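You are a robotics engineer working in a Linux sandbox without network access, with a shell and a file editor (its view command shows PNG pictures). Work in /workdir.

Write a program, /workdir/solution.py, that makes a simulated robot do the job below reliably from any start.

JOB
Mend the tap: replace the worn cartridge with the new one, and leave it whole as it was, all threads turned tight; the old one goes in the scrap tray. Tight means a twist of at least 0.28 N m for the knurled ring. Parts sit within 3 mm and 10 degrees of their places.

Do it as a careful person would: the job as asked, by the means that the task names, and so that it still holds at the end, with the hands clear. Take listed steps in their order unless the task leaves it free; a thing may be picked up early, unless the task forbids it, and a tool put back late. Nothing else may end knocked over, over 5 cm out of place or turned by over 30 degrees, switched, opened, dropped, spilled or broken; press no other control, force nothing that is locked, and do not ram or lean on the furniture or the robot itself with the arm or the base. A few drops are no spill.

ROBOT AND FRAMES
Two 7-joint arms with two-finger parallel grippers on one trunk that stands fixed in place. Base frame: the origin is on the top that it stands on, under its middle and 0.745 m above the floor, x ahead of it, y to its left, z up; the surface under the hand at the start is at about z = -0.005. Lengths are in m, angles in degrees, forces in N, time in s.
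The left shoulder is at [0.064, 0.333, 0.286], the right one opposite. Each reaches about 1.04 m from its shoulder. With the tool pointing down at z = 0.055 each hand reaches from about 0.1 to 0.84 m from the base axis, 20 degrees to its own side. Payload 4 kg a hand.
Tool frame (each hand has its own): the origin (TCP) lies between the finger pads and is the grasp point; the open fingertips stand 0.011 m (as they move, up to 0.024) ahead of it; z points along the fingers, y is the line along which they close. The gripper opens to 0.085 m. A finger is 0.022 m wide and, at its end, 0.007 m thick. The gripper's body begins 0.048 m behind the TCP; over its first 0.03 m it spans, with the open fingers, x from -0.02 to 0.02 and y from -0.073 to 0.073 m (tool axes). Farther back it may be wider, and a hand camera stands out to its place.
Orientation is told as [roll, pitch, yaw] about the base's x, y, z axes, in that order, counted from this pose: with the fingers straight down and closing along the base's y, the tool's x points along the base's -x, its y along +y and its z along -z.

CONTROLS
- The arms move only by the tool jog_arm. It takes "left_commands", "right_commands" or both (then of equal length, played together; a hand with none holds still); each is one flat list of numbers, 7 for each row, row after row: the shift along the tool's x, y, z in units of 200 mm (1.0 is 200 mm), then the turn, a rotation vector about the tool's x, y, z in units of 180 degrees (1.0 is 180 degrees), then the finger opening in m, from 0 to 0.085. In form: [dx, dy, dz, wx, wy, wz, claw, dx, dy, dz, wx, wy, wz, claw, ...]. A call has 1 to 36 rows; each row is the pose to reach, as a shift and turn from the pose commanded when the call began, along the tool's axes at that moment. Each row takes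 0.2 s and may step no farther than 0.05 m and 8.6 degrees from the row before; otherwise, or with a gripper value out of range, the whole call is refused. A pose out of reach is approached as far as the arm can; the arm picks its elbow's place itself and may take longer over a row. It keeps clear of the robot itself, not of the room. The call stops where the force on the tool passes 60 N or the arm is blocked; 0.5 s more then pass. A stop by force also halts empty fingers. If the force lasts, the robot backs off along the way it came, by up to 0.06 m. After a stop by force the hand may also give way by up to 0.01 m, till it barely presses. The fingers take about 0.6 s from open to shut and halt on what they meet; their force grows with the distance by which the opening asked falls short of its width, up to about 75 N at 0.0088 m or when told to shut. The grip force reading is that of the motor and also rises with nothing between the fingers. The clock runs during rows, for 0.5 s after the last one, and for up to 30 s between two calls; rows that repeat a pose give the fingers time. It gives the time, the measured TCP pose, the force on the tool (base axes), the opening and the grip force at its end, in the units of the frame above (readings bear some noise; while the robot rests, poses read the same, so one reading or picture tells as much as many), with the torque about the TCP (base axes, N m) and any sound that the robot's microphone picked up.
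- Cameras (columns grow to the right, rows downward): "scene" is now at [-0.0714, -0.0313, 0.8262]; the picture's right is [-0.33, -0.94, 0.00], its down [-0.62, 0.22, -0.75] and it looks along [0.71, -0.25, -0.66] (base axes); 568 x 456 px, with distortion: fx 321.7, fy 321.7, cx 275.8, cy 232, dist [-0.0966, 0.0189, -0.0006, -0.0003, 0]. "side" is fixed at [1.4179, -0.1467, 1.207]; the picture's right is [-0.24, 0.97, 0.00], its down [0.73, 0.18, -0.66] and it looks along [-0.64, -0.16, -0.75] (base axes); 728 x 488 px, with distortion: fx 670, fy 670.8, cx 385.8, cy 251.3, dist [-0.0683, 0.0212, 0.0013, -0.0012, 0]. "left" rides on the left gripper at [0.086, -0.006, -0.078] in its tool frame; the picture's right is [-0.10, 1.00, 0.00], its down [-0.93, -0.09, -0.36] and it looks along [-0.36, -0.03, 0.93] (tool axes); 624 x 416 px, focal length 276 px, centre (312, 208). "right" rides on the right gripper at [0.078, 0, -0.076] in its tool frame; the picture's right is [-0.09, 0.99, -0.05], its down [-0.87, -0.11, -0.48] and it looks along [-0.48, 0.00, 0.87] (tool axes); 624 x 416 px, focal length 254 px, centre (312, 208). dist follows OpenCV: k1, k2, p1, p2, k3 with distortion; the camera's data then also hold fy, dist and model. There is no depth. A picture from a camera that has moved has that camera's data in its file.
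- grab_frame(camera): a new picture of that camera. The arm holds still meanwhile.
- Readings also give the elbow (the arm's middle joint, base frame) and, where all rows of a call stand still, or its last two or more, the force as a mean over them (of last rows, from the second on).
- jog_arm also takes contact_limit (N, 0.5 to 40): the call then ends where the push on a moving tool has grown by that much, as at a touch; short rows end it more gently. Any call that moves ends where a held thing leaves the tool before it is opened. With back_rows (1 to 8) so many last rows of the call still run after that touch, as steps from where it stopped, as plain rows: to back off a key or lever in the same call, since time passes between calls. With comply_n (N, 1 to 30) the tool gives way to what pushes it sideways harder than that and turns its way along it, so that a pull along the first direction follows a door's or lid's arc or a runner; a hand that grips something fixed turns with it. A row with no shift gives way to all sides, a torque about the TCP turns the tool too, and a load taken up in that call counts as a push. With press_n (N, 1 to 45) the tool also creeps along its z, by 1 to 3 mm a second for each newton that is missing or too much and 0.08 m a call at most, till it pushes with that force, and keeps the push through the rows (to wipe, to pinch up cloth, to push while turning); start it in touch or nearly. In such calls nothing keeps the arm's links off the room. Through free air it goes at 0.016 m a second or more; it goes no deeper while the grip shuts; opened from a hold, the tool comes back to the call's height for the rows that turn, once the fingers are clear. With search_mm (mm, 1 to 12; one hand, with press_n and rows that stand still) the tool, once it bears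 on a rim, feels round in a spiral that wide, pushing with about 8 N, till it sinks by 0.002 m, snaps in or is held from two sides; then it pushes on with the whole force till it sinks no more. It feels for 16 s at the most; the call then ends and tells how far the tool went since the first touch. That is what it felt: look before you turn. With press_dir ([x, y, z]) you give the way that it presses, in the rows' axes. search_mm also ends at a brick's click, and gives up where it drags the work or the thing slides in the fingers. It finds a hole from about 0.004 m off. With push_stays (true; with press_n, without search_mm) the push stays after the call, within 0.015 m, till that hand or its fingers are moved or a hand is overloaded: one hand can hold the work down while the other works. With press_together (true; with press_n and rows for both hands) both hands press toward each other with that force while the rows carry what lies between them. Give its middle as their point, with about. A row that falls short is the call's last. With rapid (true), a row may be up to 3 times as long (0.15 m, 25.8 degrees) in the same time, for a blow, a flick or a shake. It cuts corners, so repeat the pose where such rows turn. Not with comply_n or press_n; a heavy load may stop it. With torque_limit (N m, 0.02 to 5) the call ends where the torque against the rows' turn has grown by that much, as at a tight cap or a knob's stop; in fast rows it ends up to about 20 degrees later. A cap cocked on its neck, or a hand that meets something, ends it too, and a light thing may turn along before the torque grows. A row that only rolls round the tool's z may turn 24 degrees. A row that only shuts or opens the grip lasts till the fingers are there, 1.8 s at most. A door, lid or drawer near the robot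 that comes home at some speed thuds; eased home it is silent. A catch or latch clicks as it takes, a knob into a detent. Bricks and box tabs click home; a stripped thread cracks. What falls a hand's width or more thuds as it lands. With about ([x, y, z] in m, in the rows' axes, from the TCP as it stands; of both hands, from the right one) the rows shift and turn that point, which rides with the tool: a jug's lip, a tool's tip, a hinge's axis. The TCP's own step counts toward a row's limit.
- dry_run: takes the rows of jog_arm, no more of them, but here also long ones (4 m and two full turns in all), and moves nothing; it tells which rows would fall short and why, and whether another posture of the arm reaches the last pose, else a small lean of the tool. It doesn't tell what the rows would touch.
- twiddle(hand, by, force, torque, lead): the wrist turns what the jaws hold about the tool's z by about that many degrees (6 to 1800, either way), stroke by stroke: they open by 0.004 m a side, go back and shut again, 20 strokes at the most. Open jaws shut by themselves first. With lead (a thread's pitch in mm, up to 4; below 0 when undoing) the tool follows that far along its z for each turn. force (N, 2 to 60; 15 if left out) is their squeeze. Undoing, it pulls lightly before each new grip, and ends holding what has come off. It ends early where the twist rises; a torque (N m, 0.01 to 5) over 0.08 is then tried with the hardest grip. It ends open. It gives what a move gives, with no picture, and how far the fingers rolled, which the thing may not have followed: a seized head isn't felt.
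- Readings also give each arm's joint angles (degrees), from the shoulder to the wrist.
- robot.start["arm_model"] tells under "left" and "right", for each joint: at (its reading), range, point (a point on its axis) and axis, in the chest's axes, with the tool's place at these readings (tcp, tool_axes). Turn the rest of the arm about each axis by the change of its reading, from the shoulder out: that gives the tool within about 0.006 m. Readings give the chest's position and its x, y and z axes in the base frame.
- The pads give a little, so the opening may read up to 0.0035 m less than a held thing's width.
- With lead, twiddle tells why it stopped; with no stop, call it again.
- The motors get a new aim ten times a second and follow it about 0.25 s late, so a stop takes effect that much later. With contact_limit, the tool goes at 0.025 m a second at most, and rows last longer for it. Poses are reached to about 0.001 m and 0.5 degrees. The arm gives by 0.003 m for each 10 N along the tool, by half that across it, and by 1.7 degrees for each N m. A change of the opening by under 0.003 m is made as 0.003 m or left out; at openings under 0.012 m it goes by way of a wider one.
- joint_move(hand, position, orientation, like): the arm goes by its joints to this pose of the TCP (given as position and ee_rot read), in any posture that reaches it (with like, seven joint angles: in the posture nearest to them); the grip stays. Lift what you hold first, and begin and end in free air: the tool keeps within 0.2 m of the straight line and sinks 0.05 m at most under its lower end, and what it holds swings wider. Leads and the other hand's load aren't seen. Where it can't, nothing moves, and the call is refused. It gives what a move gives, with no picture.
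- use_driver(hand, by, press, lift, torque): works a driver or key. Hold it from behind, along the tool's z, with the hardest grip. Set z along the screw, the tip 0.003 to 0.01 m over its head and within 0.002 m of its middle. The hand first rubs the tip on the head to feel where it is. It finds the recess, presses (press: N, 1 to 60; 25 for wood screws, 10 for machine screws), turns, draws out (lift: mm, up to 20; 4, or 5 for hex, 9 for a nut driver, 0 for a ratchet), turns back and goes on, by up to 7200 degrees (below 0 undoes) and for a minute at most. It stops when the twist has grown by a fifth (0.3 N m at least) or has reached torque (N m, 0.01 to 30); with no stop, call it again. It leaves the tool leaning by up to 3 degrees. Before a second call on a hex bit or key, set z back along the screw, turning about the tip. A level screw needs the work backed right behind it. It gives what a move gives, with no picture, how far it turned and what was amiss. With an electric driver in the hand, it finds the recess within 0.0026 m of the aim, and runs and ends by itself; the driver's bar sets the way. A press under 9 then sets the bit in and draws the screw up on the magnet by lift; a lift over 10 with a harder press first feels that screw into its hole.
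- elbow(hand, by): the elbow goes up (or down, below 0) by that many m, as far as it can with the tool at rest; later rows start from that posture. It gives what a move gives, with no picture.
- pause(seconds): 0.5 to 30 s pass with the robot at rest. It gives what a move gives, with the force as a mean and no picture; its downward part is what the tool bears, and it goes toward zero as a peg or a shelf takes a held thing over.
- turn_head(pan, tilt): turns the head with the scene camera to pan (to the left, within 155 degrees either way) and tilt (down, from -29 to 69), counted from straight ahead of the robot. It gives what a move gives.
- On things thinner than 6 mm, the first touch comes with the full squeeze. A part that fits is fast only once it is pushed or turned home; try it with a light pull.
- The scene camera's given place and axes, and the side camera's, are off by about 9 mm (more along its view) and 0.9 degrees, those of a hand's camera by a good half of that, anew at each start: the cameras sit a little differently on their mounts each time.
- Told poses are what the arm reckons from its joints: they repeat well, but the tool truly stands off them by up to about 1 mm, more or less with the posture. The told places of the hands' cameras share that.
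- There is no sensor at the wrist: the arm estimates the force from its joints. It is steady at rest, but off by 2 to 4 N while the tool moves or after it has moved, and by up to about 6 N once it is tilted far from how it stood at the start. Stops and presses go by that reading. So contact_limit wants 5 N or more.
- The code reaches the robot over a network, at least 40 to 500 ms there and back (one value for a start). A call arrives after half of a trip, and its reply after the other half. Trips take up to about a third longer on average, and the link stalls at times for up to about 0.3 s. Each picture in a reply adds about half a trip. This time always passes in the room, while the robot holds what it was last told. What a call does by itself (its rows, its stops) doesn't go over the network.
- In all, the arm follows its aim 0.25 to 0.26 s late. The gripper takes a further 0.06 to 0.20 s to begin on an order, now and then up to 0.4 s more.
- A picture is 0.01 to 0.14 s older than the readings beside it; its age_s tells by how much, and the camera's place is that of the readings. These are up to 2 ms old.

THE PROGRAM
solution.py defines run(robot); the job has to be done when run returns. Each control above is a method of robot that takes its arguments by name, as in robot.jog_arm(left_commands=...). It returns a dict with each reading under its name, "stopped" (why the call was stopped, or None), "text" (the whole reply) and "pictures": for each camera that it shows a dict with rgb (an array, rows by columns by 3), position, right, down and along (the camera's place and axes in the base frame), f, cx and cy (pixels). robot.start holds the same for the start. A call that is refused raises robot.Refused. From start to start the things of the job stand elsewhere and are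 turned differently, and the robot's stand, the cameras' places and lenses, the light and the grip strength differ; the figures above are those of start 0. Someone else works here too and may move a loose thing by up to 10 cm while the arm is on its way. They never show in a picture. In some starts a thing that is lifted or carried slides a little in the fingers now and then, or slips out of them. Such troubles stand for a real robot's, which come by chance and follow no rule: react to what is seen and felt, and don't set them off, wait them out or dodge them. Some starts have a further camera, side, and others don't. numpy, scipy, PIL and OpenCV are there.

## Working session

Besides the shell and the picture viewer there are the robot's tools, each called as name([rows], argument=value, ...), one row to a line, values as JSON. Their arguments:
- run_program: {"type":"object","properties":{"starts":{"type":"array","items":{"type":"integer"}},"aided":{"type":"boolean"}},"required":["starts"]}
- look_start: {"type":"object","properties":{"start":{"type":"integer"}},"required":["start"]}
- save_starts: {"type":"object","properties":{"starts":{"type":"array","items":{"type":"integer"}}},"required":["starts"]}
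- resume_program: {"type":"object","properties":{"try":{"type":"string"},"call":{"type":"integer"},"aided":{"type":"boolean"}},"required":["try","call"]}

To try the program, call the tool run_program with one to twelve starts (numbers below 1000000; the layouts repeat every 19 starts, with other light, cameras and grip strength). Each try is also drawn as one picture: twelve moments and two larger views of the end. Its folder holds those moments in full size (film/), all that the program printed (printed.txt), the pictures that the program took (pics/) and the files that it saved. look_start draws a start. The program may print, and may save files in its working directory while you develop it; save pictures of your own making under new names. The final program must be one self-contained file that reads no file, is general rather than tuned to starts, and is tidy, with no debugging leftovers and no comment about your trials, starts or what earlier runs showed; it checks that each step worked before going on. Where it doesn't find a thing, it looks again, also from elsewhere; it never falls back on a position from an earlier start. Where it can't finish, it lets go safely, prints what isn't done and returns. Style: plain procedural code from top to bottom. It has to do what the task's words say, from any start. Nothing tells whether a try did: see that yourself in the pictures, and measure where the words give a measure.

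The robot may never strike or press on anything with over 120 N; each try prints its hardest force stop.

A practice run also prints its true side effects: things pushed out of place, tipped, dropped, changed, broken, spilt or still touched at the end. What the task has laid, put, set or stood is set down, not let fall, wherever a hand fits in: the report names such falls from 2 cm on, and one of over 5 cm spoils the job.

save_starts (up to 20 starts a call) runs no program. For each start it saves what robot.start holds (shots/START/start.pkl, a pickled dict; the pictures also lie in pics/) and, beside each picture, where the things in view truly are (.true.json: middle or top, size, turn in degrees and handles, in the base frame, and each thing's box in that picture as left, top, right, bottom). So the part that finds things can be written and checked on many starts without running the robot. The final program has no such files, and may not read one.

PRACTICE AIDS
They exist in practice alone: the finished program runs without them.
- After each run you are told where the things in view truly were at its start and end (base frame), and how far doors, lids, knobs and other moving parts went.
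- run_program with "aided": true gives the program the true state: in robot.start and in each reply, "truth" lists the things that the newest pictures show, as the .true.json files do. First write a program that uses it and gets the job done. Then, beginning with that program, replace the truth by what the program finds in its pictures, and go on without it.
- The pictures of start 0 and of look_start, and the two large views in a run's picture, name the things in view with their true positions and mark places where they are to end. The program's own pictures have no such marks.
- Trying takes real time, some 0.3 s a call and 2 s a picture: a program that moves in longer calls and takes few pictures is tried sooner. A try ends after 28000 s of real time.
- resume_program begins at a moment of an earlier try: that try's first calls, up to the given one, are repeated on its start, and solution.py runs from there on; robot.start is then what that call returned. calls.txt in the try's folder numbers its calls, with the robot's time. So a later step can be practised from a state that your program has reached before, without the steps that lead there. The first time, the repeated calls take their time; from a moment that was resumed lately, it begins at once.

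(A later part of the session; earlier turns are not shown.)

run_program(starts=[240,241,242,243,244,245,246,247,248,249,250,251])

```text
start 240: the program ran to its end; ended at 792 s after 471 calls; force stops 0; side effects: none; picture: runs/060_start240/film.png
truly, at the start (base frame, m): new cartridge middle [0.62, 0.225, 0.043], turned 19.0 degrees; chrome dome middle [0.542, 0.034, 0.134], turned 94.0 degrees; tap lever middle [0.575, 0.037, 0.162], turned 94.0 degrees; scrap tray top [0.484, 0.226, 0.01], turned -172.0 degrees; tap leaflet middle [0.246, 0.025, 0.136], turned 97.0 degrees; mixer tap middle [0.577, 0.037, 0.065], turned 94.0 degrees; tap repair board middle [0.587, 0.038, 0.003], turned 94.0 degrees; scrap tray middle [0.484, 0.226, 0.017], turned -172.0 degrees
truly, at the end (base frame, m): new cartridge middle [0.546, 0.032, 0.124], turned 94.0 degrees; chrome dome middle [0.544, 0.032, 0.134], turned 95.0 degrees; tap lever middle [0.577, 0.035, 0.162], turned 94.0 degrees; worn cartridge middle [0.485, 0.224, 0.047], turned -14.0 degrees; scrap tray top [0.485, 0.225, 0.01], turned -172.0 degrees; scrap tray middle [0.485, 0.225, 0.017], turned -172.0 degrees; tap leaflet middle [0.246, 0.025, 0.136], turned 97.0 degrees; mixer tap middle [0.58, 0.035, 0.065], turned 94.0 degrees; tap repair board middle [0.589, 0.037, 0.003], turned 94.0 degrees
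The tap is mended, and the worn cartridge is in the tray.

start 241: the program ran to its end; ended at 687 s after 415 calls; force stops 0; side effects: none; picture: runs/060_start241/film.png
truly, at the start (base frame, m): new cartridge middle [0.574, -0.083, 0.039], turned -48.0 degrees; chrome dome middle [0.45, -0.254, 0.122], turned 57.0 degrees; tap lever middle [0.475, -0.27, 0.147], turned 57.0 degrees; scrap tray top [0.71, -0.075, 0.01], turned -13.0 degrees; mixer tap middle [0.477, -0.271, 0.059], turned 57.0 degrees; scrap tray middle [0.71, -0.075, 0.017], turned -13.0 degrees; tap leaflet middle [0.252, -0.028, 0.124], turned 66.0 degrees; tap repair board middle [0.497, -0.278, 0.003], turned 53.0 degrees
truly, at the end (base frame, m): new cartridge middle [0.449, -0.254, 0.112], turned 65.0 degrees; chrome dome middle [0.448, -0.254, 0.122], turned 65.0 degrees; tap lever middle [0.475, -0.266, 0.147], turned 66.0 degrees; worn cartridge middle [0.712, -0.073, 0.043], turned -159.0 degrees; scrap tray top [0.711, -0.075, 0.01], turned -13.0 degrees; scrap tray middle [0.711, -0.075, 0.017], turned -13.0 degrees; mixer tap middle [0.477, -0.267, 0.059], turned 66.0 degrees; tap repair board middle [0.498, -0.278, 0.003], turned 53.0 degrees; tap leaflet middle [0.252, -0.028, 0.124], turned 66.0 degrees
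The tap is mended, and the worn cartridge is in the tray.

start 242: the program ran to its end; ended at 685 s after 408 calls; force stops 0; side effects: none; picture: runs/060_start242/film.png
truly, at the start (base frame, m): new cartridge middle [0.609, 0.098, 0.035], turned 101.0 degrees; chrome dome middle [0.496, -0.106, 0.118], turned 70.0 degrees; tap lever middle [0.524, -0.116, 0.143], turned 70.0 degrees; scrap tray top [0.506, 0.113, 0.006], turned -41.0 degrees; mixer tap middle [0.527, -0.117, 0.055], turned 70.0 degrees; scrap tray middle [0.506, 0.113, 0.012], turned -41.0 degrees; tap repair board middle [0.53, -0.143, -0.001], turned 77.0 degrees; tap leaflet middle [0.224, -0.014, 0.129], turned 74.0 degrees
truly, at the end (base frame, m): new cartridge middle [0.498, -0.106, 0.109], turned 70.0 degrees; chrome dome middle [0.496, -0.105, 0.118], turned 70.0 degrees; tap lever middle [0.525, -0.115, 0.143], turned 71.0 degrees; worn cartridge middle [0.506, 0.115, 0.039], turned -140.0 degrees; scrap tray top [0.506, 0.114, 0.006], turned -41.0 degrees; scrap tray middle [0.506, 0.114, 0.012], turned -41.0 degrees; mixer tap middle [0.527, -0.116, 0.055], turned 70.0 degrees; tap leaflet middle [0.224, -0.014, 0.129], turned 74.0 degrees; tap repair board middle [0.531, -0.143, -0.001], turned 77.0 degrees
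The tap is mended, and the worn cartridge is in the tray.

start 243: the program ran to its end; ended at 953 s after 583 calls; force stops 0; side effects: none; picture: runs/060_start243/film.png
truly, at the start (base frame, m): new cartridge middle [0.676, -0.037, 0.038], turned -154.0 degrees; chrome dome middle [0.457, -0.248, 0.122], turned 63.0 degrees; tap lever middle [0.484, -0.261, 0.147], turned 63.0 degrees; scrap tray top [0.583, -0.004, 0.009], turned 168.0 degrees; tap leaflet middle [0.286, 0.033, 0.124], turned 51.0 degrees; mixer tap middle [0.486, -0.263, 0.058], turned 63.0 degrees; tap repair board middle [0.492, -0.255, 0.001], turned 51.0 degrees
truly, at the end (base frame, m): new cartridge middle [0.459, -0.249, 0.112], turned 63.0 degrees; chrome dome middle [0.458, -0.248, 0.122], turned 63.0 degrees; tap lever middle [0.485, -0.262, 0.147], turned 62.0 degrees; worn cartridge middle [0.583, -0.003, 0.042], turned -147.0 degrees; scrap tray top [0.583, -0.004, 0.009], turned 168.0 degrees; scrap tray middle [0.583, -0.004, 0.015], turned 168.0 degrees; tap leaflet middle [0.286, 0.033, 0.124], turned 51.0 degrees; mixer tap middle [0.487, -0.263, 0.058], turned 63.0 degrees; tap repair board middle [0.493, -0.255, 0.001], turned 51.0 degrees
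Trying to put the lever on: the lever slipped.
Trying to put the lever on: the lever slipped.
The tap is mended, and the worn cartridge is in the tray.

start 244: the program ran to its end; ended at 1442 s after 747 calls; force stops 0; side effects: none; picture: runs/060_start244/film.png
truly, at the start (base frame, m): new cartridge middle [0.343, 0.23, 0.038], turned 81.0 degrees; chrome dome middle [0.437, 0.253, 0.129], turned 117.0 degrees; tap lever middle [0.466, 0.268, 0.157], turned 117.0 degrees; scrap tray top [0.336, 0.45, 0.005], turned 19.0 degrees; tap leaflet middle [0.212, 0.058, 0.131], turned 115.0 degrees; scrap tray middle [0.336, 0.45, 0.012], turned 19.0 degrees; mixer tap middle [0.469, 0.269, 0.06], turned 117.0 degrees; tap repair board middle [0.477, 0.255, -0.002], turned 126.0 degrees
truly, at the end (base frame, m): new cartridge middle [0.44, 0.255, 0.119], turned 116.0 degrees; chrome dome middle [0.438, 0.254, 0.129], turned -15.0 degrees; tap lever middle [0.468, 0.27, 0.157], turned 118.0 degrees; worn cartridge middle [0.336, 0.449, 0.042], turned 21.0 degrees; scrap tray top [0.337, 0.451, 0.005], turned 19.0 degrees; scrap tray middle [0.337, 0.451, 0.012], turned 19.0 degrees; mixer tap middle [0.47, 0.271, 0.06], turned 117.0 degrees; tap repair board middle [0.479, 0.256, -0.002], turned 126.0 degrees; tap leaflet middle [0.212, 0.058, 0.131], turned 115.0 degrees
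Trying to unscrew the ring: the ring slipped.
Trying to put the dome on: the dome slipped.
Trying to put the lever on: the lever slipped.
The tap is mended, and the worn cartridge is in the tray.

start 245: the program ran to its end; ended at 827 s after 477 calls; force stops 0; side effects: none; picture: runs/060_start245/film.png
truly, at the start (base frame, m): new cartridge middle [0.706, 0.061, 0.038], turned -125.0 degrees; chrome dome middle [0.55, -0.093, 0.126], turned 68.0 degrees; tap lever middle [0.579, -0.104, 0.153], turned 68.0 degrees; scrap tray top [0.614, 0.124, 0.007], turned 87.0 degrees; tap leaflet middle [0.255, -0.064, 0.124], turned 67.0 degrees; mixer tap middle [0.581, -0.105, 0.059], turned 68.0 degrees; tap repair board middle [0.581, -0.129, 0.0], turned 78.0 degrees
truly, at the end (base frame, m): new cartridge middle [0.552, -0.093, 0.116], turned 69.0 degrees; chrome dome middle [0.55, -0.093, 0.126], turned 68.0 degrees; tap lever middle [0.58, -0.104, 0.153], turned 68.0 degrees; worn cartridge middle [0.614, 0.126, 0.042], turned -141.0 degrees; scrap tray top [0.615, 0.124, 0.007], turned 87.0 degrees; scrap tray middle [0.615, 0.124, 0.014], turned 87.0 degrees; mixer tap middle [0.582, -0.105, 0.059], turned 68.0 degrees; tap repair board middle [0.582, -0.129, 0.0], turned 78.0 degrees; tap leaflet middle [0.255, -0.064, 0.124], turned 67.0 degrees
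The tap is mended, and the worn cartridge is in the tray.

start 246: the program ran to its end; ended at 728 s after 401 calls; force stops 0; side effects: none; picture: runs/060_start246/film.png
truly, at the start (base frame, m): new cartridge middle [0.375, 0.466, 0.038], turned -108.0 degrees; chrome dome middle [0.412, 0.294, 0.121], turned 148.0 degrees; tap lever middle [0.428, 0.319, 0.147], turned 148.0 degrees; scrap tray top [0.246, 0.51, 0.008], turned 30.0 degrees; tap leaflet middle [0.312, 0.065, 0.139], turned 139.0 degrees; mixer tap middle [0.429, 0.321, 0.058], turned 148.0 degrees; tap repair board middle [0.454, 0.332, 0.001], turned 137.0 degrees
truly, at the end (base frame, m): new cartridge middle [0.413, 0.295, 0.112], turned 149.0 degrees; chrome dome middle [0.413, 0.294, 0.121], turned 148.0 degrees; tap lever middle [0.429, 0.319, 0.147], turned 148.0 degrees; worn cartridge middle [0.246, 0.509, 0.042], turned 65.0 degrees; scrap tray top [0.246, 0.51, 0.008], turned 30.0 degrees; scrap tray middle [0.246, 0.51, 0.016], turned 30.0 degrees; mixer tap middle [0.43, 0.321, 0.058], turned 148.0 degrees; tap repair board middle [0.454, 0.332, 0.001], turned 137.0 degrees
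The tap is mended, and the worn cartridge is in the tray.

start 247: the program ran to its end; ended at 987 s after 511 calls; force stops 0; side effects: none; picture: runs/060_start247/film.png
truly, at the start (base frame, m): new cartridge middle [0.828, -0.392, 0.038], turned -100.0 degrees; chrome dome middle [0.607, -0.399, 0.127], turned 46.0 degrees; tap lever middle [0.63, -0.421, 0.154], turned 46.0 degrees; scrap tray top [0.767, -0.267, 0.006], turned 38.0 degrees; tap leaflet middle [0.436, -0.155, 0.131], turned 56.0 degrees; mixer tap middle [0.632, -0.423, 0.06], turned 46.0 degrees
truly, at the end (base frame, m): new cartridge middle [0.609, -0.401, 0.117], turned 46.0 degrees; chrome dome middle [0.607, -0.4, 0.127], turned -44.0 degrees; tap lever middle [0.632, -0.422, 0.154], turned 47.0 degrees; worn cartridge middle [0.769, -0.266, 0.042], turned -175.0 degrees; scrap tray top [0.768, -0.268, 0.006], turned 38.0 degrees; scrap tray middle [0.768, -0.268, 0.013], turned 38.0 degrees; mixer tap middle [0.634, -0.424, 0.06], turned 46.0 degrees; tap repair board middle [0.636, -0.44, -0.001], turned 51.0 degrees; tap leaflet middle [0.436, -0.155, 0.131], turned 56.0 degrees
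Trying to take the dome off: the dome slipped.
The tap is mended, and the worn cartridge is in the tray.

start 248: the program ran to its end; ended at 978 s after 534 calls; force stops 0; side effects: none; picture: runs/060_start248/film.png
truly, at the start (base frame, m): new cartridge middle [0.773, -0.265, 0.033], turned -171.0 degrees; chrome dome middle [0.601, -0.33, 0.12], turned 44.0 degrees; tap lever middle [0.623, -0.353, 0.146], turned 44.0 degrees; scrap tray top [0.715, -0.166, 0.002], turned -43.0 degrees; tap leaflet middle [0.366, -0.099, 0.13], turned 39.0 degrees; mixer tap middle [0.625, -0.354, 0.054], turned 44.0 degrees; tap repair board middle [0.619, -0.368, -0.005], turned 56.0 degrees
truly, at the end (base frame, m): new cartridge middle [0.604, -0.332, 0.11], turned 44.0 degrees; chrome dome middle [0.603, -0.331, 0.12], turned 44.0 degrees; tap lever middle [0.625, -0.354, 0.146], turned 45.0 degrees; worn cartridge middle [0.714, -0.165, 0.037], turned -165.0 degrees; scrap tray top [0.716, -0.167, 0.002], turned -43.0 degrees; scrap tray middle [0.716, -0.167, 0.009], turned -43.0 degrees; mixer tap middle [0.627, -0.356, 0.054], turned 44.0 degrees; tap repair board middle [0.621, -0.369, -0.005], turned 56.0 degrees; tap leaflet middle [0.366, -0.099, 0.13], turned 39.0 degrees
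The tap is mended, and the worn cartridge is in the tray.

start 249: the program ran to its end; ended at 1256 s after 490 calls; force stops 0; side effects: none; picture: runs/060_start249/film.png
truly, at the start (base frame, m): new cartridge middle [0.576, 0.22, 0.039], turned 103.0 degrees; chrome dome middle [0.423, -0.022, 0.123], turned 100.0 degrees; tap lever middle [0.453, -0.017, 0.148], turned 100.0 degrees; scrap tray top [0.356, 0.231, 0.009], turned 79.0 degrees; tap leaflet middle [0.154, 0.057, 0.121], turned 91.0 degrees; scrap tray middle [0.356, 0.231, 0.016], turned 79.0 degrees; mixer tap middle [0.456, -0.016, 0.059], turned 100.0 degrees; tap repair board middle [0.455, -0.016, 0.002], turned 90.0 degrees
truly, at the end (base frame, m): new cartridge middle [0.576, 0.22, 0.039], turned 103.0 degrees; knurled ring middle [0.423, -0.022, 0.117], turned -143.0 degrees; chrome dome middle [0.451, 0.134, 0.015], turned -37.0 degrees; tap lever middle [0.39, -0.189, 0.019], turned 100.0 degrees; worn cartridge middle [0.425, -0.022, 0.113], turned 100.0 degrees; scrap tray top [0.356, 0.231, 0.009], turned 79.0 degrees; scrap tray middle [0.356, 0.231, 0.016], turned 79.0 degrees; tap leaflet middle [0.154, 0.057, 0.121], turned 91.0 degrees; mixer tap middle [0.456, -0.016, 0.059], turned 100.0 degrees; tap repair board middle [0.455, -0.016, 0.002], turned 90.0 degrees
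Trying to take the dome off: the dome slipped.
Trying to take the dome off: the dome is not to be found.
Trying to take the dome off: the dome is not to be found.
Trying to take the dome off: the dome is not to be found.
Trying to take the dome off: the dome is not to be found.
Trying to take the dome off: the dome is not to be found.
Not done: take the dome off; unscrew the ring; put the worn cartridge in the tray; put the new cartridge in; screw the ring tight; put the dome on; put the lever on; leave the tap whole; leave the worn cartridge in the tray.

start 250: the program ran to its end; ended at 737 s after 436 calls; force stops 0; side effects: none; picture: runs/060_start250/film.png
truly, at the start (base frame, m): new cartridge middle [0.658, -0.179, 0.038], turned 135.0 degrees; chrome dome middle [0.405, -0.3, 0.125], turned 41.0 degrees; tap lever middle [0.425, -0.324, 0.151], turned 41.0 degrees; scrap tray top [0.556, -0.153, 0.007], turned 35.0 degrees; mixer tap middle [0.427, -0.326, 0.059], turned 41.0 degrees; tap leaflet middle [0.303, -0.08, 0.128], turned 34.0 degrees; tap repair board middle [0.415, -0.35, 0.0], turned 37.0 degrees
truly, at the end (base frame, m): new cartridge middle [0.406, -0.302, 0.115], turned 40.0 degrees; chrome dome middle [0.405, -0.301, 0.125], turned 41.0 degrees; tap lever middle [0.426, -0.324, 0.151], turned 41.0 degrees; worn cartridge middle [0.556, -0.152, 0.042], turned -170.0 degrees; scrap tray top [0.556, -0.153, 0.007], turned 35.0 degrees; scrap tray middle [0.556, -0.153, 0.014], turned 35.0 degrees; tap leaflet middle [0.303, -0.08, 0.128], turned 34.0 degrees; mixer tap middle [0.427, -0.326, 0.059], turned 41.0 degrees; tap repair board middle [0.416, -0.35, 0.0], turned 37.0 degrees
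The tap is mended, and the worn cartridge is in the tray.

start 251: the program ran to its end; ended at 1079 s after 620 calls; force stops 0; side effects: none; picture: runs/060_start251/film.png
truly, at the start (base frame, m): new cartridge middle [0.748, -0.273, 0.037], turned 46.0 degrees; chrome dome middle [0.561, -0.305, 0.122], turned 45.0 degrees; tap lever middle [0.583, -0.327, 0.148], turned 45.0 degrees; scrap tray top [0.748, -0.139, 0.007], turned 62.0 degrees; tap leaflet middle [0.348, -0.044, 0.138], turned 61.0 degrees; mixer tap middle [0.584, -0.329, 0.057], turned 45.0 degrees
truly, at the end (base frame, m): new cartridge middle [0.561, -0.305, 0.112], turned 46.0 degrees; chrome dome middle [0.56, -0.304, 0.122], turned 19.0 degrees; tap lever middle [0.582, -0.326, 0.148], turned 45.0 degrees; worn cartridge middle [0.751, -0.137, 0.041], turned -165.0 degrees; scrap tray top [0.749, -0.14, 0.007], turned 62.0 degrees; scrap tray middle [0.749, -0.14, 0.014], turned 62.0 degrees; mixer tap middle [0.584, -0.327, 0.057], turned 45.0 degrees; tap repair board middle [0.567, -0.348, -0.001], turned 48.0 degrees; tap leaflet middle [0.348, -0.044, 0.138], turned 61.0 degrees
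Trying to take the dome off: the dome slipped.
The tap is mended, and the worn cartridge is in the tray.
```

```bash
cd /workdir && cmp solution.py old/solution_060.py && echo same && wc -l solution.py src/*.py && ls runs | tail -15 && cat runs/060_start249/printed.txt | tail -30 && ls runs/060_start249/pics | wc -l
```

```text
same
  1967 solution.py
    69 src/debug.py
   995 src/job.py
   474 src/motion.py
    42 src/seeing0.py
    52 src/seeing1.py
   110 src/seeing2.py
   162 src/seeing3.py
   132 src/seeing4.py
  4003 total
057_start233
058_start233
059_start233
060_start240
060_start241
060_start242
060_start243
060_start244
060_start245
060_start246
060_start247
060_start248
060_start249
060_start250
060_start251
Trying to take the dome off: the dome slipped.
Trying to take the dome off: the dome is not to be found.
Trying to take the dome off: the dome is not to be found.
Trying to take the dome off: the dome is not to be found.
Trying to take the dome off: the dome is not to be found.
Trying to take the dome off: the dome is not to be found.
Not done: take the dome off; unscrew the ring; put the worn cartridge in the tray; put the new cartridge in; screw the ring tight; put the dome on; put the lever on; leave the tap whole; leave the worn cartridge in the tray.
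350
```

```bash
cd /workdir && cat src/seeing4.py
```

```text
# ---------------------------------------------------------------- finding a part that lies anyhow

def skin(name):
    """Points on a part's edges and round faces: each with the way its line runs and the normals on either side."""
    section, rows, none = np.array(PARTS[name].section, float), [], np.zeros(3)
    for first, second in zip(section, np.roll(section, -1, 0)):
        for point in circle(first[0], first[1], int(np.pi * first[0])) if first[0] else ():
            rows.append((point, np.cross([0, 0, 1 / first[0]], point), none, none))
        length = np.linalg.norm(second - first)
        out, up = (second - first) / length
        for angle in range(0, 360, 10) if up and first[0] else ():
            normals = [at(up * heading(angle + side), -out) for side in (-5, 5)]
            rows += [(at(r * heading(angle), z), at(out * heading(angle), up), *normals)
                     for r, z in np.linspace(first, second, int(length / 2) + 2)[1:-1]]
    if name == "lever":
        rows += [(point, [1, 0, 0.11], none, none) for point in handle_points(range(22, 83, 3), (-10, 10), (-2, 2))]
        rows += [(point, [0, 1, 0], none, none) for point in handle_points([85.5], range(-6, 7, 3), (-2, 2))]
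        rows += [(point, [1, 0, 0], none, none) for point in box((-3, -1, 1, 3), (-4.7, 4.7), [0])]
        rows += [(point, [0, 1, 0], none, none) for point in box((-4.7, 4.7), (-3, -1, 1, 3), [0])]
    return np.moveaxis(np.array(rows, np.float32), 1, 0)


@cache
def aspects(name):
    """The lines that a part shows from each of many sides: the sides, points on the lines, their ways and length."""
    points, ways, before, after = skin(name)
    solid = np.zeros((320, 120), np.uint8)
    cv2.fillPoly(solid, [np.int32(np.multiply(PARTS[name].section, 4))], 1)
    solid = cv2.erode(solid, np.ones((5, 5)))
    heights = np.linspace(-1, 1, 500)
    sides = np.array([at(np.sqrt(1 - z * z) * heading(137.5 * i), z) for i, z in enumerate(heights)])
    picks, lengths = [], []
    for side in sides:
        lines = np.flatnonzero((before @ side) * (after @ side) <= 0)
        u, v, z = np.moveaxis(points[lines, None] + np.outer(np.geomspace(1.5, 90, 45), side), -1, 0)
        hidden = sample(solid, np.dstack([np.hypot(u, v), z]) * 4) > 0
        if name == "lever":
            hidden |= (abs(u - 43) < 42) & (abs(v) < 9.7) & (abs(z - 17 - 0.11 * u) < 2)
        lines = lines[~hidden.any(1)]
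        crowded = cKDTree(np.cross(points[lines], side)).query_ball_point(np.cross(points[lines], side), 1.7)
        kept = np.zeros(len(lines), bool)
        for i, near in enumerate(crowded):
            kept[i] = not kept[near].any()
        lines = lines[kept]
        picks.append(lines[np.linspace(0, len(lines) - 1, 90).astype(int)])
        lengths.append(len(lines))
    return cKDTree(sides), (points - middle_of(name))[picks], ways[picks], lengths / np.mean(lengths)


def air_under(tap, name, middles, frames):
    """How far a part in each of these poses would have to sink to meet the slab or the mat."""
    body = body_points(tap, name, middles, frames)
    return (body[..., 2] - level(tap, SLAB_TOP * over_slab(tap, body))).min(1)


def pose_scores(views, name, middles, frames, tap, stride=1):
    """How well a part's lines, in each of these poses, lie on the edges in the pictures; less for a sunken pose."""
    sides, points, ways, lengths = aspects(name)
    to_base, total = np.swapaxes(frames, 1, 2) * tap.scale / 1000, 0
    for view in views:
        toward = np.einsum("ni,nij->nj", view.place - middles, frames)
        side = sides.query(toward / np.linalg.norm(toward, axis=1, keepdims=True))[1]
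        lines = middles[:, None] + points[side, ::stride] @ to_base
        pixels = project(view, lines)
        way = (project(view, lines + ways[side, ::stride] @ to_base) - pixels) @ [1, 1j]
        way = (way / np.maximum(abs(way), 1e-9)) ** 2
        cosine, sine, chance = np.moveaxis(sample(view.edges, pixels), -1, 0)
        match = np.maximum(-cosine * way.real - sine * way.imag, 0) - chance
        lopsided = abs(((match - match.mean(1, keepdims=True)) * way).mean(1))
        total += (match.mean(1) - lopsided) * lengths[side] ** 0.25
    return total / len(views) + 20 * np.minimum(air_under(tap, name, middles, frames) + 0.009, 0)


def softened(view, sigma):
    """A picture with its edges spread out, and with the match that a line gets by chance at each pixel."""
    edge = view.cues["edge"]
    spread = blur(edge, sigma) * max(1, 0.8 * sigma)
    chance = (0.4 * blur(np.linalg.norm(spread, axis=-1), 20) + 0.1) * view.clear
    return SimpleNamespace(**vars(view), edges=np.dstack([spread, chance]))


def bustle(views, points):
    """How much the pictures show edges that run all ways around these points."""
    votes = 0
    for view in views:
        edge = view.cues["edge"]
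        busy = blur(np.linalg.norm(edge, axis=-1), 10) - np.linalg.norm(blur(edge, 10), axis=-1)
        votes += sample(np.dstack([busy, blur(view.clear, 10)]), project(view, points))
    return blur(votes[..., 0] / np.maximum(votes[..., 1], 1), 1)


def likely_places(views, earlier, tap, mat):
    """Places on and near the mat where a thing seems to lie; first those where the earlier pictures show none."""
    points = grid(tap.place, 0.55, 0.004, level(tap, 15))
    points[over_slab(tap, points), 2] = level(tap, SLAB_TOP + 15)
    astray = np.where(over_slab(tap, points), 0, cKDTree(mat[:, :2]).query(points[..., :2])[0])
    now, nearness, places = bustle(views, points), ramp(astray, 0.25, 0.02), []
    for signs in [now - 1.2 * bustle(earlier, points)] * 3 + [now * ramp(astray, 0.06, 0.02)] * 3:
        places.append(points.reshape(-1, 3)[(signs * nearness).argmax(), :2])
        nearness[apart(points, places[-1]) < 0.06] = 0
    return places


def find_pose(views, name, place, tap):
    """The pose at about this place in which a part fits the pictures best: a score, its middle and its axes."""
    luck, found = np.random.default_rng(0), []
    body = body_points(tap, name, np.zeros(3), np.eye(3))
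    stages = [(sigma, stride, kept, rounds, [softened(view, sigma) for view in views])
              for sigma, stride, kept, rounds in ((2.5, 3, 1000, 25), (1.3, 2, 300, 35), (0.5, 1, 30, 80))]
    rests = [(0, 0), (180, -3), (90, 8), (-90, 8)] if name == "lever" else [(0, 0), (180, 0), (90, 0)]
    for rest in rests + [None]:
        count = 15000 if rest else 60000
        tilts = np.tile(rest, (count, 1)) if rest else luck.uniform(-1, 1, (count, 2)) * [180, 50]
        frames = Rotation.from_euler("xyz", np.c_[tilts, luck.uniform(0, 360, count)], degrees=True).as_matrix()
        within = (luck.choice(body, count) + luck.choice(body, count)) / 2
        middles = at(place, 0) - np.einsum("nij,nj->ni", frames, within) + luck.normal(0, 0.008, (count, 3))
        middles[:, 2] -= air_under(tap, name, middles, frames)
        freedom = [0.001, 0.001, 0.0015] + ([0, 0, 4] if rest else [4, 4, 4])
        for sigma, stride, kept, rounds, soft in stages:
            scores = pose_scores(soft, name, middles, frames, tap, stride)
            best = np.argsort(-scores)[:kept]
            middles, frames, scores = middles[best], frames[best], scores[best]
            for _ in range(rounds):
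                steps = luck.normal(0, sigma, (kept, 6)) * luck.uniform(0.2, 1.6, (kept, 1)) ** 2 * freedom
                tried = middles + steps[:, :3], turn(steps[:, 3:]) @ frames
                gained = pose_scores(soft, name, *tried, tap, stride)
                better = gained > scores
                middles[better], frames[better], scores[better] = tried[0][better], tried[1][better], gained[better]
        found.append((scores.max() * (1 if rest else 0.85), middles[scores.argmax()], frames[scores.argmax()]))
    return max(found, key=MERIT)
```

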